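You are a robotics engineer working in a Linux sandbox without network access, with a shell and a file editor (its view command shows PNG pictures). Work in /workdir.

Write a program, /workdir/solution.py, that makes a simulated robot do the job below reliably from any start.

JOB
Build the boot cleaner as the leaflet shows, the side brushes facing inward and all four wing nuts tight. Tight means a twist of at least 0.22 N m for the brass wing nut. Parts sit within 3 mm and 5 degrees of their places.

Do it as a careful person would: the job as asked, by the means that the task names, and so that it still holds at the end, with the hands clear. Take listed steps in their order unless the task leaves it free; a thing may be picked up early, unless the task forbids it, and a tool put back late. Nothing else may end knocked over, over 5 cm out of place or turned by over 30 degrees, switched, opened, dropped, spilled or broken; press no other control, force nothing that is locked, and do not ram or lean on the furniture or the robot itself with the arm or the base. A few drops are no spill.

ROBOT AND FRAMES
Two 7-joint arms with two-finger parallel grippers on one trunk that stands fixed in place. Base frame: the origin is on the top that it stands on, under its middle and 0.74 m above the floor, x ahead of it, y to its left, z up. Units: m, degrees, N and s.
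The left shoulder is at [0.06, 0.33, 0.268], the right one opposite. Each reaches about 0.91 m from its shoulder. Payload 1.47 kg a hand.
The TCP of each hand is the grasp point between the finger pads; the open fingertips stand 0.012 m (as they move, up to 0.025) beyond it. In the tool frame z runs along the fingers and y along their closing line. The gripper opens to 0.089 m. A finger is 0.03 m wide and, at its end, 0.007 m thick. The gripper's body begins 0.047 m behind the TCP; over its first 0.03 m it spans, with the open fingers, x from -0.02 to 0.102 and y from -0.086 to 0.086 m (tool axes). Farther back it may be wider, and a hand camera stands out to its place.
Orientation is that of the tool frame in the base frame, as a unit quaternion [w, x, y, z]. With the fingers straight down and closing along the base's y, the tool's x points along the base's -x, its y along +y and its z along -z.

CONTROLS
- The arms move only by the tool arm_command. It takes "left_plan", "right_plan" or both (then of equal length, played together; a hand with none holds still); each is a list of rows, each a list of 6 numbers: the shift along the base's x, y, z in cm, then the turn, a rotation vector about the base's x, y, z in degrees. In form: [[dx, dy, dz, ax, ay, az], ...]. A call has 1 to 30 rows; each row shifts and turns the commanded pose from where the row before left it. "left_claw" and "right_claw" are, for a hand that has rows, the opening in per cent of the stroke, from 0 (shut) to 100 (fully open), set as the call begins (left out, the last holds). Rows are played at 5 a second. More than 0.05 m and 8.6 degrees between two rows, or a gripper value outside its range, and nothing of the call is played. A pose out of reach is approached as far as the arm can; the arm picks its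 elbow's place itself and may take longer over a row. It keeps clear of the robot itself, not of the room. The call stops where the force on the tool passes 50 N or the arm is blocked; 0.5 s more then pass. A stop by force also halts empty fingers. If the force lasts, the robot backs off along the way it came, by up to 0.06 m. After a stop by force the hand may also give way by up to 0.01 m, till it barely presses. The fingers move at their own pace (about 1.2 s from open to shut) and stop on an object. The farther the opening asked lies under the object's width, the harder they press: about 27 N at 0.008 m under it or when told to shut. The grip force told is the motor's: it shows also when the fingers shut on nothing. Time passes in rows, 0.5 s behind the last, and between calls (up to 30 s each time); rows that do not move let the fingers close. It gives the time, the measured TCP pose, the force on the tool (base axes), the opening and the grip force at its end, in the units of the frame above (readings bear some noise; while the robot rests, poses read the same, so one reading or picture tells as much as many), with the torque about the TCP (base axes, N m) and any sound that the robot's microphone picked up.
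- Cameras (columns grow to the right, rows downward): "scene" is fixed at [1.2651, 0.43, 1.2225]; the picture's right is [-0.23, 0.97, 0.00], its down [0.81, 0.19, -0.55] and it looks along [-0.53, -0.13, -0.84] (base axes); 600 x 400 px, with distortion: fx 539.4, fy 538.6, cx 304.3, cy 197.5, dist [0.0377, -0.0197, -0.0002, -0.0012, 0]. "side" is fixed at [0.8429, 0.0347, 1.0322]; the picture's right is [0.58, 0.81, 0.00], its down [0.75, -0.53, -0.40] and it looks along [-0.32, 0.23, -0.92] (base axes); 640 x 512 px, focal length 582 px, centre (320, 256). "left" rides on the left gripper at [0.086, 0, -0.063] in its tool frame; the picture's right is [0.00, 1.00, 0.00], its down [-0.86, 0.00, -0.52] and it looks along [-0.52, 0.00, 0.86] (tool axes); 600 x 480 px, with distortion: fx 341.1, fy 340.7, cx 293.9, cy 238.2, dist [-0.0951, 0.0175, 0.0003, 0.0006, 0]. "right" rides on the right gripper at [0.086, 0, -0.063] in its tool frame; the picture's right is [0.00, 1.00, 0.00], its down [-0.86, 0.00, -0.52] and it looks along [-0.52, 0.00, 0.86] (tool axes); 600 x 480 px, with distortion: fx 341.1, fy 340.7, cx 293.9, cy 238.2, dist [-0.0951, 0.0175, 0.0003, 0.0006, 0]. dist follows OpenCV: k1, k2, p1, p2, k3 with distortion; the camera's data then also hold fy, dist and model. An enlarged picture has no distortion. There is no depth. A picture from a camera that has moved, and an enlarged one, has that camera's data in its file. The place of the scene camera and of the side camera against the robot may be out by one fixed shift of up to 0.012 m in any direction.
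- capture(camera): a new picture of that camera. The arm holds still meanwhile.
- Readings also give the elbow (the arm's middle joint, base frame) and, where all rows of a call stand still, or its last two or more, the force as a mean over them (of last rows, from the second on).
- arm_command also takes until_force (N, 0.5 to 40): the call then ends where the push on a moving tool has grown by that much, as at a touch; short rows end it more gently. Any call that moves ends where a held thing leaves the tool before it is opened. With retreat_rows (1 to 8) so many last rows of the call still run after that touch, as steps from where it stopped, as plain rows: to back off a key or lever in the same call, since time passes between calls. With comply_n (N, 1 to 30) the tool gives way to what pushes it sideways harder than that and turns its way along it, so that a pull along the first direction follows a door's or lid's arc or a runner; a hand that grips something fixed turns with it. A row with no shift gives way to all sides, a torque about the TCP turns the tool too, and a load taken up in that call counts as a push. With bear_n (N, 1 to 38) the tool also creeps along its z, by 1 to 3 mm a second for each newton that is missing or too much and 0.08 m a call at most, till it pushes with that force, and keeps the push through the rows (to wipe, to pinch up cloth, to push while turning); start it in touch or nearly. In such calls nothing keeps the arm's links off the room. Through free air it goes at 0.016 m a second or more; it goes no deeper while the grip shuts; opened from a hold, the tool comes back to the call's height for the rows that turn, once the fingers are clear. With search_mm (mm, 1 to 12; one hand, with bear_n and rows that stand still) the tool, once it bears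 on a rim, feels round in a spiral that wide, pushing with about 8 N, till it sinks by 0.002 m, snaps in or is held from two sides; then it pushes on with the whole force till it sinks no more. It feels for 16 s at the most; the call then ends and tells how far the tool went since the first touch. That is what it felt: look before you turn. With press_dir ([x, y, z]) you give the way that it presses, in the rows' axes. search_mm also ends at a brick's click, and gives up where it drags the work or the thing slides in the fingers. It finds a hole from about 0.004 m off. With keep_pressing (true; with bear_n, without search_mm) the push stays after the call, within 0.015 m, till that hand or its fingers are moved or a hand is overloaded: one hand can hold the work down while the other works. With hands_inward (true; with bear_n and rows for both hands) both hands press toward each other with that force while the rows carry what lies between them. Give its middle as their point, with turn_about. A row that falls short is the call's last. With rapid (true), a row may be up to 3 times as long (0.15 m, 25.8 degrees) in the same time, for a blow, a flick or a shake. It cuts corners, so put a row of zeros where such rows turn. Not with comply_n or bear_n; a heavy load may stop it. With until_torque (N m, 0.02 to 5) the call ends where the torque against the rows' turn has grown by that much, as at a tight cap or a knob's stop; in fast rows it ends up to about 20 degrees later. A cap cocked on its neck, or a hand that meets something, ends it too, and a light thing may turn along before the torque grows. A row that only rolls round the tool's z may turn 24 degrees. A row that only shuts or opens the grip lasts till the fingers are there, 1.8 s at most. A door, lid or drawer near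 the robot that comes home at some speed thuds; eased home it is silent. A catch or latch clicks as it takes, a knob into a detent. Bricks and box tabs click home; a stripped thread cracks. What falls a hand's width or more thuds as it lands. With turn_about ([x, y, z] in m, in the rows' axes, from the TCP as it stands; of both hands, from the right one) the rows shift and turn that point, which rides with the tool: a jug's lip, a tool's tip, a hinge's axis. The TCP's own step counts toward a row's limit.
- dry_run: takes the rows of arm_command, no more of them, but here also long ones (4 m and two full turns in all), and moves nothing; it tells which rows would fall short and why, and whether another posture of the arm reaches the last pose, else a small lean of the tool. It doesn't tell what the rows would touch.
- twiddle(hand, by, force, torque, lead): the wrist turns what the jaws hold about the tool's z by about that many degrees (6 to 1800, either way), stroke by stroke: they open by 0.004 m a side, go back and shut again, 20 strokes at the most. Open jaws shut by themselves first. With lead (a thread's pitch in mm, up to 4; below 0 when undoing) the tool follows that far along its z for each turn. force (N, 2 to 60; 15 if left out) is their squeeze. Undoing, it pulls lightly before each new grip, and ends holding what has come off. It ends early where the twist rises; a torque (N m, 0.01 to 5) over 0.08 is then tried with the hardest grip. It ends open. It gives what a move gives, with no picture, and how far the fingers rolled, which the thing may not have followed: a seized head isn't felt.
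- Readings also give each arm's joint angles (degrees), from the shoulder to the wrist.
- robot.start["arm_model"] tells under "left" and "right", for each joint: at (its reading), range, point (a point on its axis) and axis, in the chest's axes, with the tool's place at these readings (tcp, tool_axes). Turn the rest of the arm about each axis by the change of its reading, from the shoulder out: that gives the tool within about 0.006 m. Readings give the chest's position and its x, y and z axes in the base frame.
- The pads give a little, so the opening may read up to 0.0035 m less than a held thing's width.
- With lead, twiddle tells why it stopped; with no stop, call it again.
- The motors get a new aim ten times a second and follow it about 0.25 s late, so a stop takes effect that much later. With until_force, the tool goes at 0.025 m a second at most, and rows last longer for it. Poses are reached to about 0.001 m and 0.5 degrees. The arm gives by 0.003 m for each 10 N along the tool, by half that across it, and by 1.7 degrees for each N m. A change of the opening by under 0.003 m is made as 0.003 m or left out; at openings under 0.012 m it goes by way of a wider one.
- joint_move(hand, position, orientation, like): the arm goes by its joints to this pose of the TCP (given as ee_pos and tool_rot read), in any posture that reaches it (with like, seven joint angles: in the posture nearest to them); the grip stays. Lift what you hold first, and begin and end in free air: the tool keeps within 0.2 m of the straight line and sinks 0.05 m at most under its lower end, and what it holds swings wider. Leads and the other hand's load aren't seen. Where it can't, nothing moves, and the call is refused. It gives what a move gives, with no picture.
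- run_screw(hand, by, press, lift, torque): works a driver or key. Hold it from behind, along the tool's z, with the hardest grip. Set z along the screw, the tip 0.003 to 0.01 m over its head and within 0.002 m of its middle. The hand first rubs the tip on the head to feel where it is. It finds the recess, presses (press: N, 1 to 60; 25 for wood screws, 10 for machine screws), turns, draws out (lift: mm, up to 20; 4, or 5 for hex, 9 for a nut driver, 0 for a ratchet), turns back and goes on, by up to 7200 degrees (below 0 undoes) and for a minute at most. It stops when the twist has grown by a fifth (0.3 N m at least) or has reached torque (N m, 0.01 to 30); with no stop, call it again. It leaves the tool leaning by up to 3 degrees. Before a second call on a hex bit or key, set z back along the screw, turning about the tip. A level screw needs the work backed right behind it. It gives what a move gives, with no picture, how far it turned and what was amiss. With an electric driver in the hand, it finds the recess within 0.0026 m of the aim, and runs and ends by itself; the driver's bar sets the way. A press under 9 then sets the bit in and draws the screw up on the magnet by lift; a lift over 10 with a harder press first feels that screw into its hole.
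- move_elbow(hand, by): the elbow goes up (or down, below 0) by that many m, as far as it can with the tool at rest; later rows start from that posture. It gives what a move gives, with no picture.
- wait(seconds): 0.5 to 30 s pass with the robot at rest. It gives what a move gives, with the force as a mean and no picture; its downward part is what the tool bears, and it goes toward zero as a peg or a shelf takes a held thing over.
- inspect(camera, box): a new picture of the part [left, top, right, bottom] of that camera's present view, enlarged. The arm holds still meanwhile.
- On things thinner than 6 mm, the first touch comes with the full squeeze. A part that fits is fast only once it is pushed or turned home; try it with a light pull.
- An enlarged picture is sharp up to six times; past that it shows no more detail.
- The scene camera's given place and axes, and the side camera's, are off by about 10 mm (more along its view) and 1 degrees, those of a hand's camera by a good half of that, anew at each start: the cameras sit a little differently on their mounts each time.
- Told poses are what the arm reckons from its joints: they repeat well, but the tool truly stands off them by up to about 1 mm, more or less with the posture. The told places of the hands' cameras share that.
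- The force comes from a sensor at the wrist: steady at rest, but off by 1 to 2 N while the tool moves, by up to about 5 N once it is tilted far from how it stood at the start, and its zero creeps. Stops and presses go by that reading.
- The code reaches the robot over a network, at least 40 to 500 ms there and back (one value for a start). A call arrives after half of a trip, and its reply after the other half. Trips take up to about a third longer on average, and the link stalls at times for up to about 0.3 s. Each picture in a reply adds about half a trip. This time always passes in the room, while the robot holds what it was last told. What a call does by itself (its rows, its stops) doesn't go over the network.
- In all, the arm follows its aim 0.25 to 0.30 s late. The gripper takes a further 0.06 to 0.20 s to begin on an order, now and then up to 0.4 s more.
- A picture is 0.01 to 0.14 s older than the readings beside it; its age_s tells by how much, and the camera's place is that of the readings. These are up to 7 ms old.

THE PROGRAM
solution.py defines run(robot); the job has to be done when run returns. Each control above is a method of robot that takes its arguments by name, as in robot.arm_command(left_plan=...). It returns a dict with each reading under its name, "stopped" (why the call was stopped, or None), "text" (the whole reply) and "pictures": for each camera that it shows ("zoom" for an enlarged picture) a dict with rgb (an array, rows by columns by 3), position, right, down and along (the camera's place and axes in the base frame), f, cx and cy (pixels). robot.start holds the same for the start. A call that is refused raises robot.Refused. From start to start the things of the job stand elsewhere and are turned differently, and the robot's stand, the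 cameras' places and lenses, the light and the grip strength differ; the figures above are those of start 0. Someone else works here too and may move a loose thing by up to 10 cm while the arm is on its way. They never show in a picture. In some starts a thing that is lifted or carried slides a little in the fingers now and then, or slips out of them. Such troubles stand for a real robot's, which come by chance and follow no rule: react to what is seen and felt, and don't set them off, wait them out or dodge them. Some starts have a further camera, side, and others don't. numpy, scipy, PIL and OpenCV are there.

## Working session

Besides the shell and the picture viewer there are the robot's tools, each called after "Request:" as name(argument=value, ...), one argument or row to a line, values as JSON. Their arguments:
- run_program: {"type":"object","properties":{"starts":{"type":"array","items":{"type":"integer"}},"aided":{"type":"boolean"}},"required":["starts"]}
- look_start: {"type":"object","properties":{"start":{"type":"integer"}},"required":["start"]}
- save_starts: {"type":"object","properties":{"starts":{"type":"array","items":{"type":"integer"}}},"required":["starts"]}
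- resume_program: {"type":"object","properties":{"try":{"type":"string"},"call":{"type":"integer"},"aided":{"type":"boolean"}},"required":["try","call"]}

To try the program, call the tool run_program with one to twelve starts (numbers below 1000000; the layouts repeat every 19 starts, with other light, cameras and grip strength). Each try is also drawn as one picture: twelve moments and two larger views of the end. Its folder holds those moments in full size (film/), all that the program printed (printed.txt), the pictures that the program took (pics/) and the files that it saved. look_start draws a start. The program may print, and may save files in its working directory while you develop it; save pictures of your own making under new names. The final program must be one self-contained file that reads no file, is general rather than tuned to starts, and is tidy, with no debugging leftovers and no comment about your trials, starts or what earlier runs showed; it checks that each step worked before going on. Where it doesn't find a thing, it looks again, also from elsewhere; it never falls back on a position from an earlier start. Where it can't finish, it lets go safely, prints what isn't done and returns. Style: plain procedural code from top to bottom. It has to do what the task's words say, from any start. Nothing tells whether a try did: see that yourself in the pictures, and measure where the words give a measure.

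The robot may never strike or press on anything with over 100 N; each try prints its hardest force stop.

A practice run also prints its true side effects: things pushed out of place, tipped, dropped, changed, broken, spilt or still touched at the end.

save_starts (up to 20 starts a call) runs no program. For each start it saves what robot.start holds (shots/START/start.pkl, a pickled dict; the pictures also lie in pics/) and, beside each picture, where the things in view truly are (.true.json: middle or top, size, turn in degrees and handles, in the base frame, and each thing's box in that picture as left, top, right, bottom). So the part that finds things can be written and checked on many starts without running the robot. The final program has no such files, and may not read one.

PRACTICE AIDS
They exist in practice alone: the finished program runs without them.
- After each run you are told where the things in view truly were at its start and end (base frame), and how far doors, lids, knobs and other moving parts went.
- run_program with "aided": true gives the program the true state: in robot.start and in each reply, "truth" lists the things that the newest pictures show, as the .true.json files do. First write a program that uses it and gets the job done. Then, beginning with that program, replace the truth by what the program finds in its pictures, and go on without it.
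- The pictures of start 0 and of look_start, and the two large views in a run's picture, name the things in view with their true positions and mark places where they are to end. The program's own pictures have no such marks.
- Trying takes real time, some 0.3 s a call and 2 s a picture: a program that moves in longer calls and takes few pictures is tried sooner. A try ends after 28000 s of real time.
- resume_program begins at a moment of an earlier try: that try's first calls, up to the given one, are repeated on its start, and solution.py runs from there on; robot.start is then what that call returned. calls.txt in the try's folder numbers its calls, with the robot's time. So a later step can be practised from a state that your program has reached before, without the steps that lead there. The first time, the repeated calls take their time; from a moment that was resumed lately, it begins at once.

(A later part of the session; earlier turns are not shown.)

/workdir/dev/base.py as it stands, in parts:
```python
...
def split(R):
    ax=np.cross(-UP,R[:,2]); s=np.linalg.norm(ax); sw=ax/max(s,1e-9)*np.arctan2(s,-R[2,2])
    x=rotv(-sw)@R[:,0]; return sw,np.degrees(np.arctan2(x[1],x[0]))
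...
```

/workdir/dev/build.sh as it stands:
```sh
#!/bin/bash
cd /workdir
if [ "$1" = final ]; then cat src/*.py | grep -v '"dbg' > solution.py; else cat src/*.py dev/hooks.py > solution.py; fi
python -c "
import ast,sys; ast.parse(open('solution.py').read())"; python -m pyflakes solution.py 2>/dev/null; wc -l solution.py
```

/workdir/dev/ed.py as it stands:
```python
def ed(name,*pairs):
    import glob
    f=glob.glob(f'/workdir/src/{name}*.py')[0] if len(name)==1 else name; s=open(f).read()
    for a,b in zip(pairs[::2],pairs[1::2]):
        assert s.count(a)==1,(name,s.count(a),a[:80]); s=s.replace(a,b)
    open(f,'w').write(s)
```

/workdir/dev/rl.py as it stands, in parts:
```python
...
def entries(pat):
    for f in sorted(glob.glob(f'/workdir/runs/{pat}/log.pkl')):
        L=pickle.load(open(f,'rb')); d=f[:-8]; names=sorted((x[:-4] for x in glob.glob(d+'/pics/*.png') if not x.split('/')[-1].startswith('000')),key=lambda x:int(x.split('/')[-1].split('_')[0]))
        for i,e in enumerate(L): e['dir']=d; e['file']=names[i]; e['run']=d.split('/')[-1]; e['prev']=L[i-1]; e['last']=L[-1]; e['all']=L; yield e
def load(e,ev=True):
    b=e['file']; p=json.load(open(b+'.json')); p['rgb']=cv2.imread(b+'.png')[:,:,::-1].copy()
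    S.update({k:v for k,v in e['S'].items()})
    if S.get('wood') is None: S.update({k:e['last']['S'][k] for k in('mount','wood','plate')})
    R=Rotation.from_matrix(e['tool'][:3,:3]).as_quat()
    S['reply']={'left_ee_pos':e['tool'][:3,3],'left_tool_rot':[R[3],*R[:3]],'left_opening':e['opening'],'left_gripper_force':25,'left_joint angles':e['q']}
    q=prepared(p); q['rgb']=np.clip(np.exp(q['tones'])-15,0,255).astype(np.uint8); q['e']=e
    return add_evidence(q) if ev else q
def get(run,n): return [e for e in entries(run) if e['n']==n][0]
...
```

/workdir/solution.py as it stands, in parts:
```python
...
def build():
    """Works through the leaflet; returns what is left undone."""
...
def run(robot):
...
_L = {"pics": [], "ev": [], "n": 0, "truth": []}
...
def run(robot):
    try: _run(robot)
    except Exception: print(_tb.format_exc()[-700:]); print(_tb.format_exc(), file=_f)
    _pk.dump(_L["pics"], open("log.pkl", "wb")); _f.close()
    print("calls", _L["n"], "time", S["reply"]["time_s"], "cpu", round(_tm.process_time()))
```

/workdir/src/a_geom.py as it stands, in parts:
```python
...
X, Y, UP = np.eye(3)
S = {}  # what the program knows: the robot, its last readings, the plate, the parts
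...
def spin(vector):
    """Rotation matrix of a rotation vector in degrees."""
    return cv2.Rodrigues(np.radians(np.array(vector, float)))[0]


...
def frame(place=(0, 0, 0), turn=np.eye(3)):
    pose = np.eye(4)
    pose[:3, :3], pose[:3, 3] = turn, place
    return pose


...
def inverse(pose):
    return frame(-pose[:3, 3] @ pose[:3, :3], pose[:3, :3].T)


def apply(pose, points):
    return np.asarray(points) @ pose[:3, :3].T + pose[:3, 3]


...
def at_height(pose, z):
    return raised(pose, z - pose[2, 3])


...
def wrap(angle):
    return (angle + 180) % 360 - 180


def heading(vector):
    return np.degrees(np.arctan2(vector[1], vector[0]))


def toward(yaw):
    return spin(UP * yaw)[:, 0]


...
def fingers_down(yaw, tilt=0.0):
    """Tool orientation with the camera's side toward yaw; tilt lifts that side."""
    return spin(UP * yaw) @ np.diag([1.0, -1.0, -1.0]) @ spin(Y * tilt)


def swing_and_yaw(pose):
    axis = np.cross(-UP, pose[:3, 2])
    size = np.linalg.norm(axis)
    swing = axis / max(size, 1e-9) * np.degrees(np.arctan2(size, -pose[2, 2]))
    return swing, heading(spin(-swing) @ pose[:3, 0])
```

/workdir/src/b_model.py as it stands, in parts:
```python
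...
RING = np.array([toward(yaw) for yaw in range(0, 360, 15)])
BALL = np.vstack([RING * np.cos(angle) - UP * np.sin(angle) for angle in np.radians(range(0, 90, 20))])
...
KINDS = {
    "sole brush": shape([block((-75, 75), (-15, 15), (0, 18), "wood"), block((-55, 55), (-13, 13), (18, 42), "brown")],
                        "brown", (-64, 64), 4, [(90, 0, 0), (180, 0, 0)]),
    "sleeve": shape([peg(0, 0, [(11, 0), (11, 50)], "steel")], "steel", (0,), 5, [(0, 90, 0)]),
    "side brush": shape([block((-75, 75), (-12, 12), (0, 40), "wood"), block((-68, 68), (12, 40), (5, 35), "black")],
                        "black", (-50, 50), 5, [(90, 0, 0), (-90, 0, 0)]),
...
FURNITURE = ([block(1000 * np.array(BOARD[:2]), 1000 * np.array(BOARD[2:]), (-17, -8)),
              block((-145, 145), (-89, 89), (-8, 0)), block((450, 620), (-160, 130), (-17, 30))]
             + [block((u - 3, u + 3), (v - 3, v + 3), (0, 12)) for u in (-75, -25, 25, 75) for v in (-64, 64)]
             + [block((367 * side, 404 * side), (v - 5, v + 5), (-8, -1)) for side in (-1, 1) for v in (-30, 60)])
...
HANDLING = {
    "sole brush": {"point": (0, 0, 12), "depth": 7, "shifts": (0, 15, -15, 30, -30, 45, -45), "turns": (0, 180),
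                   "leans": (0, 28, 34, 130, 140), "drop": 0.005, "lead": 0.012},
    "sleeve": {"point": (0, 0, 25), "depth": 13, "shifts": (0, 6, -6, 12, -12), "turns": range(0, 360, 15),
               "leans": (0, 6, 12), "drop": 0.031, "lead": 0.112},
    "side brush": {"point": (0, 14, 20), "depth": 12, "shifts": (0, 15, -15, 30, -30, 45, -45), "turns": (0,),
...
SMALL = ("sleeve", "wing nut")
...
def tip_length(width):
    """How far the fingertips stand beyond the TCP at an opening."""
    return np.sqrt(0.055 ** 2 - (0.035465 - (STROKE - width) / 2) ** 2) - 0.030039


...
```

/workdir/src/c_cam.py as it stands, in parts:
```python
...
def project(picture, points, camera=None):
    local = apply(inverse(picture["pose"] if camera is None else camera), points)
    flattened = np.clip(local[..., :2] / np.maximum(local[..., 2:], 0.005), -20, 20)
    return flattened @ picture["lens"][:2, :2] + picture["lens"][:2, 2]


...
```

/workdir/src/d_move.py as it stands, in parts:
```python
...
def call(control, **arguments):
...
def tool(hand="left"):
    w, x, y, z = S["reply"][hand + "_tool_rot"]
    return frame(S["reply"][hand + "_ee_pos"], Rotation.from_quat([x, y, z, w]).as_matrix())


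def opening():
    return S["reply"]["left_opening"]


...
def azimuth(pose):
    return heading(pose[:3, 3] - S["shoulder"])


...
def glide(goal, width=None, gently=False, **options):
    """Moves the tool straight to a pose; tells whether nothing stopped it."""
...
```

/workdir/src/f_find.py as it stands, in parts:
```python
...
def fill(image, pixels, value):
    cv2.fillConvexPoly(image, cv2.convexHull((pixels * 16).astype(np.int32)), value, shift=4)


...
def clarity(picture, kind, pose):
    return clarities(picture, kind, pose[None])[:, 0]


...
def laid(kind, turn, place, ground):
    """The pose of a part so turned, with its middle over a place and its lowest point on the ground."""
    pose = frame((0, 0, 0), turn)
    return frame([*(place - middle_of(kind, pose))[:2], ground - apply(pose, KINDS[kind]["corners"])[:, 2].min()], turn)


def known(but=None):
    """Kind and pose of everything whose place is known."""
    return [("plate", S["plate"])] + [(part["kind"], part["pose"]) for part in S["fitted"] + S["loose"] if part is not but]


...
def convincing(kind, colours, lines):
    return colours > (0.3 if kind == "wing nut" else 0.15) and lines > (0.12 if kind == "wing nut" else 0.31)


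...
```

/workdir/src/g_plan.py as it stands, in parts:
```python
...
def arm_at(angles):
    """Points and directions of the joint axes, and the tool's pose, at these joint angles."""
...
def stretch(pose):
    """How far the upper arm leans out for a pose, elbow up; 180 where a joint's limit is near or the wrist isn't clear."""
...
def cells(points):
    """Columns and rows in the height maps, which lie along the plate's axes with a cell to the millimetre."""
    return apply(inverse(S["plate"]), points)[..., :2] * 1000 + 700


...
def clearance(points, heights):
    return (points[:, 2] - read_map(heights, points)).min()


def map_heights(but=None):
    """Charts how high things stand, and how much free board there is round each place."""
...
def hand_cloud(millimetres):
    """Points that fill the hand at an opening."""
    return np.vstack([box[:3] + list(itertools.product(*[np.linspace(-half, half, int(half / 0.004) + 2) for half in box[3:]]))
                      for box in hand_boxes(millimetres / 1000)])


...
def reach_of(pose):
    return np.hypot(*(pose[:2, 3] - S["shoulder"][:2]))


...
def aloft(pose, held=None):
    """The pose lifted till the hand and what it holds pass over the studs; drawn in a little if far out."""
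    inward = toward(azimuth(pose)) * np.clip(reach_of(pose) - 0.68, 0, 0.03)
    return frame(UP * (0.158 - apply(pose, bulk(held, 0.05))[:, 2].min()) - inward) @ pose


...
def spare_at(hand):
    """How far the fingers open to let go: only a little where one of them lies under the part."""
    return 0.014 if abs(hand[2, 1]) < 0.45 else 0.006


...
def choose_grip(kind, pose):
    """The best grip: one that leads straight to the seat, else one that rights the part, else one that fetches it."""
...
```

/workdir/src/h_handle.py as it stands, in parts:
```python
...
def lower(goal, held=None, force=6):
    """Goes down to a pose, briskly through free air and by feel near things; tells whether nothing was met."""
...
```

View /workdir/runs/020_start116/film.png

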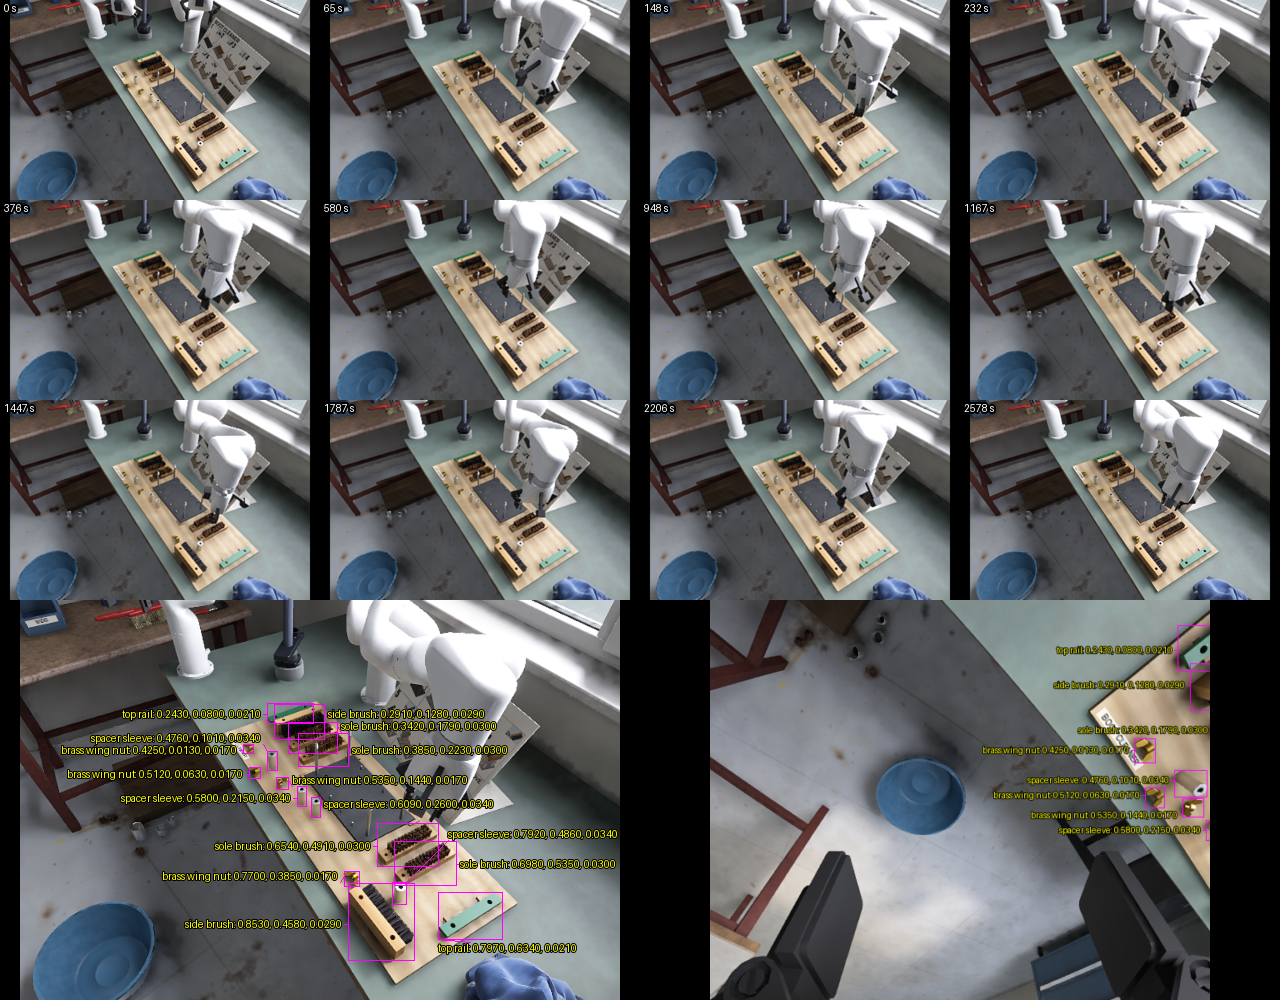

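```bash
cd /workdir && cat > tmp/v3.py <<'E'
import sys; sys.path.insert(0,'/workdir/dev')
from rl import *
E=[e for e in entries('020_start131') if 446<e['n']<=455]
ims=[]
for e in E:
    p=load(e); c=project(p,apply(S['plate'],[-.393,.016,0.004])).astype(int); x,y=np.clip(c-[150,110],0,[300,260])
    g_=np.dstack([np.uint8(127+127*p['colours'][...,3])]*3)
    ims.append(np.vstack([p['rgb'][y:y+220,x:x+300],g_[y:y+220,x:x+300]])); print(e['n'],p['rgb'][c[1],c[0]],(p['tones']-S['wood'])[c[1],c[0]]*100,np.exp(S['wood'])-15)
cv2.imwrite('tmp/o.png',np.hstack(ims)[...,::-1])
e=get('020_start119',393); load(e,False); S['loose']=[]; map_heights()
a=heading(S['plate'][:3,0])
for u,v in ((392,15),(392,35),(427,23)):
  for skew in (0,15,30,45):
    print(u,v,'skew',skew,[(p,round(float(stretch(T))),round(float(stretch(aloft(T))))) for p in (15,30,45) for R in [fingers_down(a-90+skew,p)] for T in [frame(apply(S['plate'],[u/1e3,v/1e3,0.002])-R[:,2]*0.024,R)]],
      [(p,round(float(stretch(T)))) for p in (-30,-45) for R in [fingers_down(a+90+skew,p)] for T in [frame(apply(S['plate'],[u/1e3,v/1e3,0.002])-R[:,2]*0.024,R)]])
E
OMP_NUM_THREADS=1 python tmp/v3.py
```

```text
450 [ 53 107  84] [-125.   -57.3  -60.8] [225.7 202.2 168.2]
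455 [141 172 166] [-42.8 -14.9  -1. ] [225.7 202.2 168.2]
392 15 skew 0 [(15, 180, 180), (30, 180, 180), (45, 180, 180)] [(-30, 180), (-45, 180)]
392 15 skew 15 [(15, 180, 180), (30, 180, 55), (45, 180, 49)] [(-30, 180), (-45, 180)]
392 15 skew 30 [(15, 180, 180), (30, 67, 46), (45, 180, 41)] [(-30, 67), (-45, 180)]
392 15 skew 45 [(15, 180, 180), (30, 62, 42), (45, 180, 37)] [(-30, 62), (-45, 180)]
392 35 skew 0 [(15, 180, 180), (30, 180, 180), (45, 180, 180)] [(-30, 180), (-45, 180)]
392 35 skew 15 [(15, 180, 180), (30, 180, 53), (45, 180, 48)] [(-30, 180), (-45, 180)]
392 35 skew 30 [(15, 180, 180), (30, 65, 45), (45, 180, 40)] [(-30, 65), (-45, 180)]
392 35 skew 45 [(15, 180, 56), (30, 60, 41), (45, 58, 36)] [(-30, 60), (-45, 58)]
427 23 skew 0 [(15, 180, 180), (30, 180, 180), (45, 180, 180)] [(-30, 180), (-45, 180)]
427 23 skew 15 [(15, 180, 180), (30, 180, 180), (45, 180, 60)] [(-30, 180), (-45, 180)]
427 23 skew 30 [(15, 180, 180), (30, 180, 57), (45, 180, 48)] [(-30, 180), (-45, 180)]
427 23 skew 45 [(15, 180, 180), (30, 180, 51), (45, 66, 43)] [(-30, 180), (-45, 66)]
```

View /workdir/tmp/o.png

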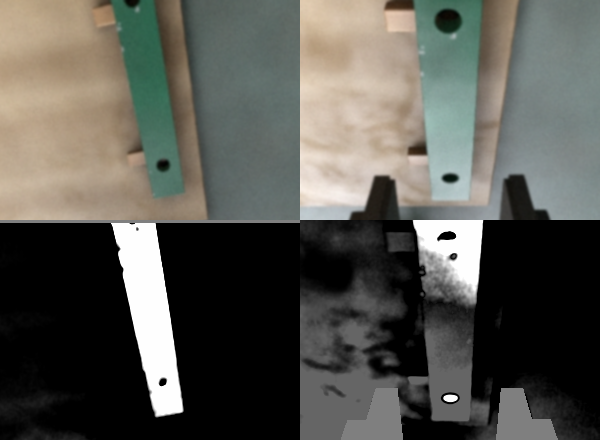

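```bash
cd /workdir && cat > tmp/v4.py <<'E'
import sys; sys.path.insert(0,'/workdir/dev')
from rl import *
A=S['arm']; print(np.round(A['range']).tolist())
for q4 in (0,15,22,30,35,42,55):
  o=[]
  for q5,q6 in ((0,30),(0,60),(30,90),(90,60)):
    P,ax,T=arm_at(np.array([0,55,0,q4,q5,q6,0.]))
    o.append((np.linalg.norm(apply(T,-0.245*UP)-S['shoulder'])*1e3).round())
  print(q4,o)
print((apply(inverse(T),P)*1e3).round().tolist(), (P[:2]*1e3).round().tolist())
m=[]
for e in entries('0[12][08]_*'):
    if e['run']!='020_start116': m.append((e['q'][3],np.linalg.norm(apply(e['tool'],-0.245*UP)-S['shoulder'])*1e3,e['stack'][2]))
m.sort(); print([(a,round(b),c) for a,b,c in m[:24:3]], [(a,round(b),c) for a,b,c in m if c!='calibrate'][:8])
E
OMP_NUM_THREADS=1 python tmp/v4.py
```

```text
[[-175.0, 175.0], [-116.0, 118.0], [-175.0, 175.0], [-3.0, 181.0], [-175.0, 175.0], [-95.0, 178.0], [-175.0, 175.0]]
0 [np.float64(681.0), np.float64(705.0), np.float64(712.0), np.float64(703.0)]
15 [np.float64(699.0), np.float64(719.0), np.float64(722.0), np.float64(714.0)]
22 [np.float64(703.0), np.float64(722.0), np.float64(723.0), np.float64(715.0)]
30 [np.float64(705.0), np.float64(722.0), np.float64(721.0), np.float64(713.0)]
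35 [np.float64(705.0), np.float64(720.0), np.float64(717.0), np.float64(710.0)]
42 [np.float64(702.0), np.float64(715.0), np.float64(711.0), np.float64(703.0)]
55 [np.float64(690.0), np.float64(700.0), np.float64(691.0), np.float64(685.0)]
[[-555.0, -287.0, -524.0], [-555.0, -287.0, -524.0], [-410.0, -47.0, -439.0], [-373.0, -78.0, -418.0], [-76.0, -0.0, -247.0], [-76.0, -0.0, -247.0], [-0.0, -0.0, -150.0]] [[60.0, 330.0, 268.0], [60.0, 330.0, 268.0]]Traceback (most recent call last):
  File "/workdir/tmp/v4.py", line 13, in <module>
    if e['run']!='020_start116': m.append((e['q'][3],np.linalg.norm(apply(e['tool'],-0.245*UP)-S['shoulder'])*1e3,e['stack'][2]))
                                                                                                                  ~~~~~~~~~~^^^
IndexError: list index out of range
```

```bash
cd /workdir/dev && python - <<'E'
from ed import ed
ed('g','''def stretch(pose):
    """How far the upper arm leans out for a pose, elbow up; 180 where a joint's limit is near or the wrist isn't clear."""
    wrist, moving = wrap(swing_and_yaw(pose)[1] - azimuth(pose)), [0, 1, 3, 4, 5, 6]
    angles = np.array([-azimuth(pose), 10, 0, 95, 0, 75, wrist])
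''','''def wrist_angle(pose):
    return wrap(swing_and_yaw(pose)[1] - azimuth(pose))


def posture(pose):
    """The joint angles that reach a pose with the elbow up and well bent, or None."""
    angles, moving = np.array([-azimuth(pose), 10, 0, 95, 0, 75, wrist_angle(pose)]), [0, 1, 3, 4, 5, 6]
''',
'''            links = np.vstack([np.linspace(points[3], points[4], 9), points[6], apply(pose, -0.245 * UP)])
            skin = (links[:, None] + 0.05 * BALL).reshape(-1, 3)
            fine = np.all(np.abs([angles[4], angles[6], wrist]) < [140, 160, 160]) and 42 < angles[3] < 170
            return angles[1] if fine and 18 < angles[5] < 165 and clearance(skin, S["wide heights"]) > 0 else 180
''','''            return angles if 42 < angles[3] < 170 else None
''',
'''        angles[moving] += step * min(1, 25 / np.abs(step).max())
    return 180
''','''        angles[moving] += step * min(1, 25 / np.abs(step).max())
    return None


def within_reach(pose):
    """The pose, drawn toward the shoulder if the arm would have to stretch out straight for it."""
    poses = (frame(-back * toward(azimuth(pose))) @ pose for back in np.arange(0, 0.12, 0.01))
    return next((other for other in poses if reach_of(other) < 0.55 or posture(other) is not None), pose)


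def stretch(pose):
    """How far the upper arm leans out for a pose; 180 where a joint's limit is near or the wrist isn't clear."""
    angles = posture(pose)
    if angles is None or abs(angles[4]) > 140 or not 18 < angles[5] < 165:
        return 180
    points = arm_at(angles)[0]
    links = np.vstack([np.linspace(points[3], points[4], 9), points[6], apply(pose, -0.245 * UP)])
    clear = clearance((links[:, None] + 0.05 * BALL).reshape(-1, 3), S["wide heights"]) > 0
    return angles[1] if clear and max(abs(angles[6]), abs(wrist_angle(pose))) < 160 else 180
''',
'abs(wrap(swing_and_yaw(goal)[1] - azimuth(goal))) / 100','abs(wrist_angle(goal)) / 100',
'''def map_heights(but=None):
    """Charts how high things stand, and how much free board there is round each place."""
    heights = np.zeros((1400, 1400), np.float32)
    pieces = [apply(S["plate"], piece["corners"]) for piece in FURNITURE]
    pieces += [RING * radius + [x, y, 0.2] for x, y, radius in ((0, 0, 0.045), (*S["shoulder"][:2], 0.075))]
    for kind, pose in known(but):
        pieces += [apply(pose, piece["corners"]) for piece in KINDS[kind]["solids"]]
    for corners in sorted(pieces, key=lambda corners: corners[:, 2].max()):
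        fill(heights, cells(corners), float(corners[:, 2].max()))
''','''def chart_of(pieces):
    heights = np.zeros((1400, 1400), np.float32)
    for corners in sorted(pieces, key=lambda corners: corners[:, 2].max()):
        fill(heights, cells(corners), float(corners[:, 2].max()))
    return heights


def map_heights(but=None):
    """Charts how high things stand, and how much free board there is round each place."""
    posts = [RING * radius + [x, y, 0.2] for x, y, radius in ((0, 0, 0.045), (*S["shoulder"][:2], 0.075))]
    S["fixtures"] = chart_of(posts + [apply(S["plate"], piece["corners"]) for piece in FURNITURE])
    pieces = [apply(pose, piece["corners"]) for kind, pose in known(but) for piece in KINDS[kind]["solids"]]
    heights = np.maximum(S["fixtures"], chart_of(pieces))
''',
'''def hand_gap(pose, width):
    return clearance(apply(pose, hand_cloud(round(1000 * width))), S["heights"])''',
'''def hand_at(pose, width):
    return apply(pose, hand_cloud(round(1000 * width)))


def hand_gap(pose, width):
    return clearance(hand_at(pose, width), S["heights"])''',
'''apply(hand, hand_cloud(round(1000 * (held["width"] + spare_at(hand)))))[:, 2].min()''','''hand_at(hand, held["width"] + spare_at(hand))[:, 2].min()''',
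'''        yaws = [(along + turn, 90 - abs(turn % 180 - 90)) for turn in range(0, 360, 15 if kind in SMALL else 180)]
    rolls = (0,) if kind in SMALL else (0, 8, -8, 14, -14, 17, -17, 23, -23)
    choices = itertools.product(yaws, (0, 15, -15, 30, -30, 45, -45), rolls, HANDLING[kind]["shifts"])
    return sorted((abs(pitch) / 4 + abs(roll) + abs(shift) / 3 + min(askew, 105 - askew) / 3 * (askew > 0)
                   + (wrap(yaw - azimuth(pose)) / 80) ** 2, yaw, pitch, roll, shift / 1000)
                  for (yaw, askew), pitch, roll, shift in choices)
''','''        yaws = [(along + turn, 90 - abs(turn % 180 - 90)) for turn in range(0, 360, 15)]
    rolls = (0,) if kind in SMALL else (0, 8, -8, 14, -14, 17, -17, 23, -23)
    choices = itertools.product(yaws, (0, 15, -15, 30, -30, 38, -38, 45, -45), rolls, HANDLING[kind]["shifts"])
    return sorted((abs(pitch) / 4 + abs(roll) + max(abs(shift) / 3, abs(shift) * 3 - 120) + min(askew, 105 - askew) / 3
                   + (wrap(yaw - azimuth(pose)) / 80) ** 2, yaw, pitch, roll, shift / 1000)
                  for (yaw, askew), pitch, roll, shift in choices
                  if askew <= HANDLING[kind]["askew"] * (abs(roll) < 10))
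''',
'''    across, closing = points @ turn[:, 1], np.abs(turn[:, 1] @ pose[:3, :3])
    width = np.ptp(across)
    if width > 0.07:
        return None
''','''    if kind == "top rail":
        points = points[np.abs((points - middle) @ toward(yaw) - shift) < 0.017]
    across, closing = points @ turn[:, 1], np.abs(turn[:, 1] @ pose[:3, :3])
    width = np.ptp(across) if len(points) else 1
    if width > 0.072:
        return None
''',
'''    options = []
    for extra, spare in ((0, 0.014), (3, 0.008), (30, 0.004)):
        lift = max(0, 0.002 - hand_gap(hand, width + spare) + tip_length(width) - tip_length(width + spare))
''','''    options, shutting = [], [] if proper or kind != "top rail" else np.linspace(0.02, width, 4)
    gaps = [clearance(hand_at(hand, narrower), S["fixtures"]) for narrower in shutting]
    for extra, spare in ((0, 0.014), (3, 0.008), (30, 0.004)):
        lift = max(0, 0.002 - min([hand_gap(hand, width + spare) + tip_length(width + spare) - tip_length(width), *gaps]))
''',
'''    hand = hand @ frame(Y * (padded.min() + padded.max()) / 2 * (bare == 0))
    return {"kind": kind, "cost": cost + 12000 * bare, "tool"''','''    hand = hand @ frame(Y * (padded.min() + padded.max()) / 2 * (bare == 0))
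    cocked = max(0, min(closing[1:]) - 0.1) * (kind == "top rail")
    return {"kind": kind, "cost": cost + 12000 * bare + 1000 * cocked, "tool"''')
ed('b','''# drop: how far it may slide home by itself; lead: how far it goes down its pins or studs.''',
'''# drop: how far it may slide home by itself; lead: how far it goes down its pins or studs; askew: by how much
# the closing pads may have to swivel it.''',
'"drop": 0.005, "lead": 0.012}','"drop": 0.005, "lead": 0.012, "askew": 0}',
'"lead": 0.112}','"lead": 0.112, "askew": 90}','"lead": 0.062}','"lead": 0.062, "askew": 0}','"lead": 0.022}','"lead": 0.022, "askew": 45}','"lead": 0.013}','"lead": 0.013, "askew": 90}',
'(0, 12, -12, 24, -24, 66, -66)','(0, 12, -12, 24, -24, 36, -36, 66, -66)')
ed('d','''            return False
    return True
''','''            return False
    return np.linalg.norm((tool() - goal)[:3, 3]) < 0.02
''','"""Moves the tool straight to a pose; tells whether nothing stopped it."""','"""Moves the tool straight to a pose; tells whether it got there."""',
'''def raise_elbow():
    if abs(S["reply"]["left_joint angles"][2]) > 15:
''','''def raise_elbow():
    """Keeps the elbow up, and bends it again if the arm has stretched out straight."""
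    _, _, swivel, bend, *_ = S["reply"]["left_joint angles"]
    if bend < 20:
        yaw = azimuth(tool())
        x, y, z, w = Rotation.from_matrix(fingers_down(yaw)).as_quat().tolist()
        call("joint_move", hand="left", position=[*(S["shoulder"] + 0.5 * toward(yaw))[:2].tolist(), 0.32],
             orientation=[w, x, y, z], like=[float(-yaw), 0, 0, 100, 0, 80, 0])
    elif abs(swivel) > 15:
''')
ed('h','''    glide(pose)
    raise_elbow()''','''    glide(within_reach(pose))
    raise_elbow()''',
'''    if tool()[2, 3] < level - 0.005 and not glide(at_height(start, level), gently=bool(held)):
        return False
    if not glide(at_height(over, max(level, goal[2, 3])), width, gently=bool(held)):
        return False
    raise_elbow()
    return lower(goal, held)''','''    risen = tool()[2, 3] > level - 0.005 or glide(within_reach(at_height(start, level)), gently=bool(held))
    across = risen and glide(within_reach(at_height(over, max(level, goal[2, 3]))), width, gently=bool(held))
    raise_elbow()
    return across and lower(goal, held)''',
'''apply(held["tool"], hand_cloud(round(1000 * held["opening"])))''','''hand_at(held["tool"], held["opening"])''',
'np.clip(hand_gap(place, opening()), 0, 0.008)','np.clip(hand_gap(place, opening()) - 0.0007, -0.0007, 0.008)')
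ed('f','''    return pose if all(convincing(kind, *clarity(picture, kind, pose) + 0.08) for picture in pictures) else None''',
'''    shown = [clarity(picture, kind, pose) + 0.08 for picture in pictures]
    return pose if all(convincing(kind, colours + 2 * max(lines - 0.55, 0), lines) for colours, lines in shown) else None''')
E
cd ..; cat > tmp/v5.py <<'E'
import sys; sys.path.insert(0,'/workdir/dev')
from rl import *
e=get('020_start119',393); load(e,False); S['loose']=[]
for u,v,yaw,z in ((392,15,90,.016),(392,15,83,.016),(398,15,90,.016),(385,14,90,.016),(440,23,90,0),(440,50,90,0),(435,23,99,0),(410,15,50,.016),(350,0,90,.009),(330,-150,90,.009),(380,-100,90,.009)):
    pose=laid('top rail',S['plate'][:3,:3]@spin(UP*yaw),apply(S['plate'],[u/1e3,v/1e3,0]),z); S['loose']=[dict(kind='top rail',pose=pose)]
    t=time.time(); h=choose_grip('top rail',pose)
    if not h: print(u,v,yaw,None,round(time.time()-t)); continue
    T=h['tool']; print(u,v,yaw,'pitch %.0f roll %.0f skew %.0f'%(np.degrees(np.arcsin(T[2,0])),np.degrees(np.arcsin(T[2,1])),np.degrees(np.arcsin(h['pose'][1,0]))),'at',h['pose'][:3,3]*1e3,'w %.0f o %.0f'%(h['width']*1e3,h['opening']*1e3),h['proper'],'cost %.0f'%h['cost'],'q',posture(T).round()[[1,3,5]],'tips under top %.1f %.1f'%tuple((z+.009-hand_at(T,w)[:,2].min())*1e3 for w in (h['width'],.024)),round(time.time()-t))
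E
OMP_NUM_THREADS=1 python tmp/v5.py
```

```text
392 15 90 pitch 30 roll -8 skew -15 at [15.5  7.9 40.6] w 28 o 48 False cost 64 q [65. 56. 42.] tips under top 12.4 12.2 13
392 15 83 pitch 38 roll 0 skew -30 at [-16.1  -6.6  18.2] w 37 o 60 False cost 86 q [68. 51. 42.] tips under top 13.0 13.6 13
398 15 90 pitch 30 roll -8 skew -15 at [15.5  7.9 40.6] w 28 o 48 False cost 64 q [67. 52. 43.] tips under top 12.4 12.2 12
385 14 90 pitch 30 roll -8 skew -15 at [15.5  7.9 40.6] w 28 o 48 False cost 64 q [62. 60. 40.] tips under top 12.4 12.2 13
440 23 90 None 6
440 50 90 None 6
435 23 99 None 6
410 15 50 pitch 30 roll 8 skew -30 at [ 26.  -22.6  46.1] w 32 o 61 False cost 132 q [65. 55. 37.] tips under top 10.9 10.6 9
350 0 90 pitch 30 roll 0 skew -15 at [ 2.   3.4 37.5] w 26 o 47 False cost 61 q [62. 60. 47.] tips under top 6.5 6.6 7
330 -150 90 pitch 45 roll 0 skew -15 at [13.6  9.5 56.9] w 26 o 47 False cost 70 q [66. 58. 39.] tips under top 6.5 6.6 9
380 -100 90 pitch 45 roll 0 skew -30 at [ 4.5 14.  47.8] w 30 o 60 False cost 149 q [68. 56. 29.] tips under top 6.4 6.6 7
```

```bash
cd /workdir/dev && python - <<'E'
from ed import ed
ed('g','''    cocked = max(0, min(closing[1:]) - 0.1) * (kind == "top rail")
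    return {"kind": kind, "cost": cost + 12000 * bare + 1000 * cocked, "tool"''','''    cost += 4000 * bare + 1000 * max(0, min(closing[1:]) - 0.12) if kind == "top rail" else 12000 * bare
    return {"kind": kind, "cost": cost, "tool"''')
E
cat > resume.py <<'E'
"""resume.py RUNGLOB BODY : dev build whose run() restores S from the hook log that matches the resumed moment, then runs BODY"""
import sys,os,glob,pickle
os.system('/workdir/dev/build.sh >/dev/null')
T=[]
for f in glob.glob(f'/workdir/runs/{sys.argv[1]}/log.pkl'):
    times={int(l.split()[0]):float(l.split()[1]) for l in open(f[:-7]+'calls.txt') if l[0].isdigit()}
    L=pickle.load(open(f,'rb'))
    for e in L:
        s=dict(e['S'])
        if s.get('wood') is None: s.update({k:L[-1]['S'][k] for k in('mount','wood','plate')})
        T.append((times[e['n']],e['tool'][:3,3],s,e['n']))
st=pickle.load(open('/workdir/shots/0/start.pkl','rb'))
blob=pickle.dumps(([(t,p,s,n) for t,p,s,n in T if len(sys.argv)<4 or n in map(int,sys.argv[3].split(','))],st['arm_model']))
import base64,zlib
open('/workdir/solution.py','a').write(f'''
import base64,zlib
def _run(robot):
    T,am=_pk.loads(zlib.decompress(base64.b64decode({base64.b64encode(zlib.compress(blob))!r})))
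    r=robot.start
    t,p,s,n=min(T,key=lambda x:abs(x[0]-r['time_s'])+1e3*np.linalg.norm(x[1]-r['left_ee_pos']))
    arm={{k:np.array(v,float) for k,v in am['left'].items()}}; chest=frame(r['chest position'],np.array(r['chest axes']).T)
    S.update(s); S.update(robot=robot,reply=r,arm=arm,chest=chest,shoulder=apply(chest,arm['point'][0]),doubts=[],misses=[],searches=-1); _L['n']=n; map_heights()
    {sys.argv[2]}
''')
E
cd ..; OMP_NUM_THREADS=1 python tmp/v5.py | head -4; for s in 117 119 121 122 126 129 131; do echo $s $(grep "carry_out side brush" runs/020_start$s/dev.txt | cut -c1-40); done
```

```text
392 15 90 pitch 38 roll 0 skew -30 at [ 2.8  6.6 33. ] w 37 o 60 False cost 35 q [63. 62. 35.] tips under top 13.0 13.6 12
392 15 83 pitch 45 roll 0 skew -30 at [-16.   -6.6  17.4] w 35 o 60 False cost 40 q [66. 57. 40.] tips under top 13.2 13.6 12
398 15 90 pitch 38 roll 0 skew -30 at [ 2.8  6.6 33. ] w 37 o 60 False cost 35 q [65. 59. 36.] tips under top 13.0 13.6 11
385 14 90 pitch 45 roll 0 skew -30 at [-7.6  0.  25.8] w 37 o 61 False cost 41 q [61. 67. 32.] tips under top 13.1 13.6 12
117 [449 755] carry_out side brush True
119 [384 602] carry_out side brush True cpu5
121 [469 652] carry_out side brush True cpu7
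122 [349 520] carry_out side brush True cpu4
126 [469 693] carry_out side brush True cpu7
129 [459 637] carry_out side brush True cpu7
131 [391 643] carry_out side brush True
```

```bash
cd /workdir && python dev/resume.py '020_*' "print((raise_elbow(), S['reply']['left_joint angles'], tool()[:3,3]*1e3, S['reply']['stopped']) if n==26 else fill_seats('top rail'))" 26,449,384,469,349,459,391 && tail -c 300 solution.py; ls -la solution.py
```

```text
   S.update(s); S.update(robot=robot,reply=r,arm=arm,chest=chest,shoulder=apply(chest,arm['point'][0]),doubts=[],misses=[],searches=-1); _L['n']=n; map_heights()
    print((raise_elbow(), S['reply']['left_joint angles'], tool()[:3,3]*1e3, S['reply']['stopped']) if n==26 else fill_seats('top rail'))
-rw-r--r-- 1 agent agent 94807 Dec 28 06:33 solution.py
```

Request:
resume_program(
  try="020_start116",
  call=26,
)

```text
start 116: the program ran to its end; ended at 40 s after 1 calls; force stops 0; side effects: none; picture: runs/022_start116/film.png
truly, at the start (base frame, m): sole brush middle [0.385, 0.223, 0.03], turned 45.0 degrees; sole brush middle [0.342, 0.179, 0.03], turned 45.0 degrees; sole brush middle [0.654, 0.491, 0.03], turned 45.0 degrees; sole brush middle [0.698, 0.535, 0.03], turned 45.0 degrees; side brush middle [0.291, 0.128, 0.029], turned 45.0 degrees; top rail middle [0.243, 0.08, 0.021], turned 45.0 degrees; side brush middle [0.853, 0.458, 0.029], turned 137.0 degrees; top rail middle [0.797, 0.634, 0.021], turned 45.0 degrees; spacer sleeve middle [0.476, 0.101, 0.034], turned -11.0 degrees; spacer sleeve middle [0.609, 0.26, 0.034], turned -88.0 degrees; spacer sleeve middle [0.58, 0.215, 0.034], turned 40.0 degrees; spacer sleeve middle [0.792, 0.486, 0.034], turned -124.0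 degrees; brass wing nut middle [0.425, 0.013, 0.017], turned 40.0 degrees; brass wing nut middle [0.512, 0.063, 0.017], turned 43.0 degrees; brass wing nut middle [0.535, 0.144, 0.017], turned 165.0 degrees; brass wing nut middle [0.77, 0.385, 0.017], turned 51.0 degrees
truly, at the end (base frame, m): sole brush middle [0.385, 0.223, 0.03], turned 45.0 degrees; sole brush middle [0.342, 0.179, 0.03], turned 45.0 degrees; sole brush middle [0.654, 0.491, 0.03], turned 45.0 degrees; sole brush middle [0.698, 0.535, 0.03], turned 45.0 degrees; side brush middle [0.291, 0.128, 0.029], turned 45.0 degrees; top rail middle [0.243, 0.08, 0.021], turned 45.0 degrees; side brush middle [0.853, 0.458, 0.029], turned 137.0 degrees; top rail middle [0.797, 0.634, 0.021], turned 45.0 degrees; spacer sleeve middle [0.476, 0.101, 0.034], turned -11.0 degrees; spacer sleeve middle [0.609, 0.26, 0.034], turned -88.0 degrees; spacer sleeve middle [0.58, 0.215, 0.034], turned 40.0 degrees; spacer sleeve middle [0.792, 0.486, 0.034], turned -124.0 degrees; brass wing nut middle [0.425, 0.013, 0.017], turned 40.0 degrees; brass wing nut middle [0.512, 0.063, 0.017], turned 43.0 degrees; brass wing nut middle [0.535, 0.144, 0.017], turned 165.0 degrees; brass wing nut middle [0.77, 0.385, 0.017], turned 51.0 degrees
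(None, [-11.4, 4.2, -1.5, 96.9, 0.3, 79.1, 0.0], array([547.8, 439.4, 319.7]), None)
calls 27 time 39.8 cpu 1
```

Request:
resume_program(
  try="020_start119",
  call=384,
)

```text
start 119: the program ran to its end; ended at 821 s after 119 calls; force stops 0; side effects: none; picture: runs/023_start119/film.png
truly, at the start (base frame, m): sole brush middle [0.385, 0.223, 0.03], turned 45.0 degrees; sole brush middle [0.342, 0.179, 0.03], turned 45.0 degrees; sole brush middle [0.654, 0.491, 0.03], turned 45.0 degrees; sole brush middle [0.698, 0.535, 0.03], turned 45.0 degrees; side brush middle [0.291, 0.128, 0.029], turned 45.0 degrees; top rail middle [0.243, 0.08, 0.021], turned 45.0 degrees; side brush middle [0.749, 0.586, 0.029], turned -135.0 degrees; top rail middle [0.797, 0.634, 0.021], turned 45.0 degrees; spacer sleeve middle [0.5, 0.122, 0.034], turned 179.0 degrees; spacer sleeve middle [0.57, 0.216, 0.034], turned 129.0 degrees; spacer sleeve middle [0.679, 0.301, 0.034], turned 88.0 degrees; spacer sleeve middle [0.798, 0.477, 0.034], turned 102.0 degrees; brass wing nut middle [0.394, -0.002, 0.017], turned -161.0 degrees; brass wing nut middle [0.544, 0.163, 0.02], turned 45.0 degrees; brass wing nut middle [0.646, 0.167, 0.008], turned -38.0 degrees; brass wing nut middle [0.672, 0.219, 0.017], turned 91.0 degrees
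truly, at the end (base frame, m): sole brush middle [0.513, 0.329, 0.038], turned 45.0 degrees; sole brush middle [0.478, 0.294, 0.038], turned 45.0 degrees; sole brush middle [0.549, 0.363, 0.038], turned 45.0 degrees; sole brush middle [0.584, 0.399, 0.038], turned 45.0 degrees; side brush middle [0.457, 0.273, 0.087], turned 45.0 degrees; top rail middle [0.448, 0.263, 0.112], turned 45.0 degrees; side brush middle [0.604, 0.419, 0.087], turned -135.0 degrees; top rail middle [0.613, 0.43, 0.112], turned -134.0 degrees; spacer sleeve middle [0.411, 0.298, 0.042], turned -126.0 degrees; spacer sleeve middle [0.482, 0.227, 0.042], turned 106.0 degrees; spacer sleeve middle [0.648, 0.394, 0.042], turned 117.0 degrees; spacer sleeve middle [0.578, 0.465, 0.042], turned 122.0 degrees; brass wing nut middle [0.395, -0.002, 0.017], turned -161.0 degrees; brass wing nut middle [0.545, 0.163, 0.02], turned 45.0 degrees; brass wing nut middle [0.646, 0.167, 0.008], turned -38.0 degrees; brass wing nut middle [0.672, 0.219, 0.017], turned 91.0 degrees
True
calls 503 time 820.4 cpu 46
```

Request:
resume_program(
  try="020_start122",
  call=349,
)

```text
start 122: the program ran to its end; ended at 689 s after 100 calls; force stops 0; side effects: none; picture: runs/024_start122/film.png
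truly, at the start (base frame, m): sole brush middle [0.385, 0.223, 0.03], turned 45.0 degrees; sole brush middle [0.342, 0.179, 0.03], turned 45.0 degrees; sole brush middle [0.654, 0.491, 0.03], turned 45.0 degrees; sole brush middle [0.698, 0.535, 0.03], turned 45.0 degrees; side brush middle [0.291, 0.128, 0.029], turned 45.0 degrees; top rail middle [0.243, 0.08, 0.021], turned 45.0 degrees; side brush middle [0.675, 0.637, 0.029], turned -136.0 degrees; top rail middle [0.797, 0.634, 0.021], turned 45.0 degrees; spacer sleeve middle [0.682, 0.31, 0.034], turned 109.0 degrees; spacer sleeve middle [0.397, 0.08, 0.034], turned 27.0 degrees; spacer sleeve middle [0.744, 0.372, 0.034], turned -29.0 degrees; spacer sleeve middle [0.796, 0.488, 0.034], turned -49.0 degrees; brass wing nut middle [0.377, -0.012, 0.017], turned 2.0 degrees; brass wing nut middle [0.753, 0.313, 0.017], turned -17.0 degrees; brass wing nut middle [0.714, 0.258, 0.017], turned -58.0 degrees; brass wing nut middle [0.826, 0.37, 0.017], turned 105.0 degrees
truly, at the end (base frame, m): sole brush middle [0.513, 0.328, 0.038], turned 45.0 degrees; sole brush middle [0.477, 0.293, 0.038], turned 45.0 degrees; sole brush middle [0.549, 0.364, 0.038], turned 45.0 degrees; sole brush middle [0.584, 0.4, 0.038], turned 45.0 degrees; side brush middle [0.458, 0.273, 0.087], turned 45.0 degrees; top rail middle [0.448, 0.263, 0.112], turned 45.0 degrees; side brush middle [0.605, 0.42, 0.087], turned -135.0 degrees; top rail middle [0.616, 0.43, 0.118], turned -135.0 degrees; spacer sleeve middle [0.65, 0.395, 0.042], turned 145.0 degrees; spacer sleeve middle [0.483, 0.227, 0.042], turned -4.0 degrees; spacer sleeve middle [0.579, 0.465, 0.042], turned 9.0 degrees; spacer sleeve middle [0.411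, 0.298, 0.042], turned 20.0 degrees; brass wing nut middle [0.377, -0.012, 0.017], turned 2.0 degrees; brass wing nut middle [0.753, 0.313, 0.017], turned -17.0 degrees; brass wing nut middle [0.714, 0.258, 0.017], turned -58.0 degrees; brass wing nut middle [0.826, 0.37, 0.017], turned 105.0 degrees
True
calls 449 time 688.7 cpu 30
```

Request:
resume_program(
  try="020_start131",
  call=391,
)

```text
start 131: the program ran to its end; ended at 819 s after 90 calls; force stops 0; side effects: none; picture: runs/025_start131/film.png
truly, at the start (base frame, m): sole brush middle [0.35, 0.258, 0.03], turned 45.0 degrees; sole brush middle [0.306, 0.214, 0.03], turned 45.0 degrees; sole brush middle [0.619, 0.527, 0.03], turned 45.0 degrees; sole brush middle [0.663, 0.571, 0.03], turned 45.0 degrees; side brush middle [0.255, 0.163, 0.029], turned 45.0 degrees; top rail middle [0.207, 0.115, 0.021], turned 45.0 degrees; side brush middle [0.659, 0.672, 0.029], turned -133.0 degrees; top rail middle [0.762, 0.67, 0.021], turned 45.0 degrees; spacer sleeve middle [0.445, 0.163, 0.034], turned 45.0 degrees; spacer sleeve middle [0.368, 0.065, 0.034], turned 55.0 degrees; spacer sleeve middle [0.684, 0.449, 0.034], turned -65.0 degrees; spacer sleeve middle [0.705, 0.408, 0.034], turned -114.0 degrees; brass wing nut middle [0.509, 0.128, 0.017], turned -13.0 degrees; brass wing nut middle [0.28, 0.025, 0.017], turned 10.0 degrees; brass wing nut middle [0.587, 0.242, 0.017], turned -37.0 degrees; brass wing nut middle [0.732, 0.318, 0.008], turned -7.0 degrees
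truly, at the end (base frame, m): sole brush middle [0.477, 0.364, 0.038], turned 45.0 degrees; sole brush middle [0.442, 0.329, 0.038], turned 45.0 degrees; sole brush middle [0.513, 0.399, 0.038], turned 45.0 degrees; sole brush middle [0.548, 0.434, 0.038], turned 45.0 degrees; side brush middle [0.422, 0.308, 0.087], turned 45.0 degrees; top rail middle [0.413, 0.298, 0.118], turned 45.0 degrees; side brush middle [0.569, 0.455, 0.087], turned -135.0 degrees; top rail middle [0.579, 0.465, 0.112], turned -135.0 degrees; spacer sleeve middle [0.447, 0.263, 0.042], turned 17.0 degrees; spacer sleeve middle [0.376, 0.333, 0.042], turned 20.0 degrees; spacer sleeve middle [0.614, 0.43, 0.042], turned -93.0 degrees; spacer sleeve middle [0.543, 0.5, 0.042], turned -87.0 degrees; brass wing nut middle [0.509, 0.128, 0.017], turned -13.0 degrees; brass wing nut middle [0.28, 0.025, 0.017], turned 10.0 degrees; brass wing nut middle [0.587, 0.242, 0.017], turned -37.0 degrees; brass wing nut middle [0.732, 0.318, 0.008], turned -7.0 degrees
True
calls 481 time 818.7 cpu 32
```

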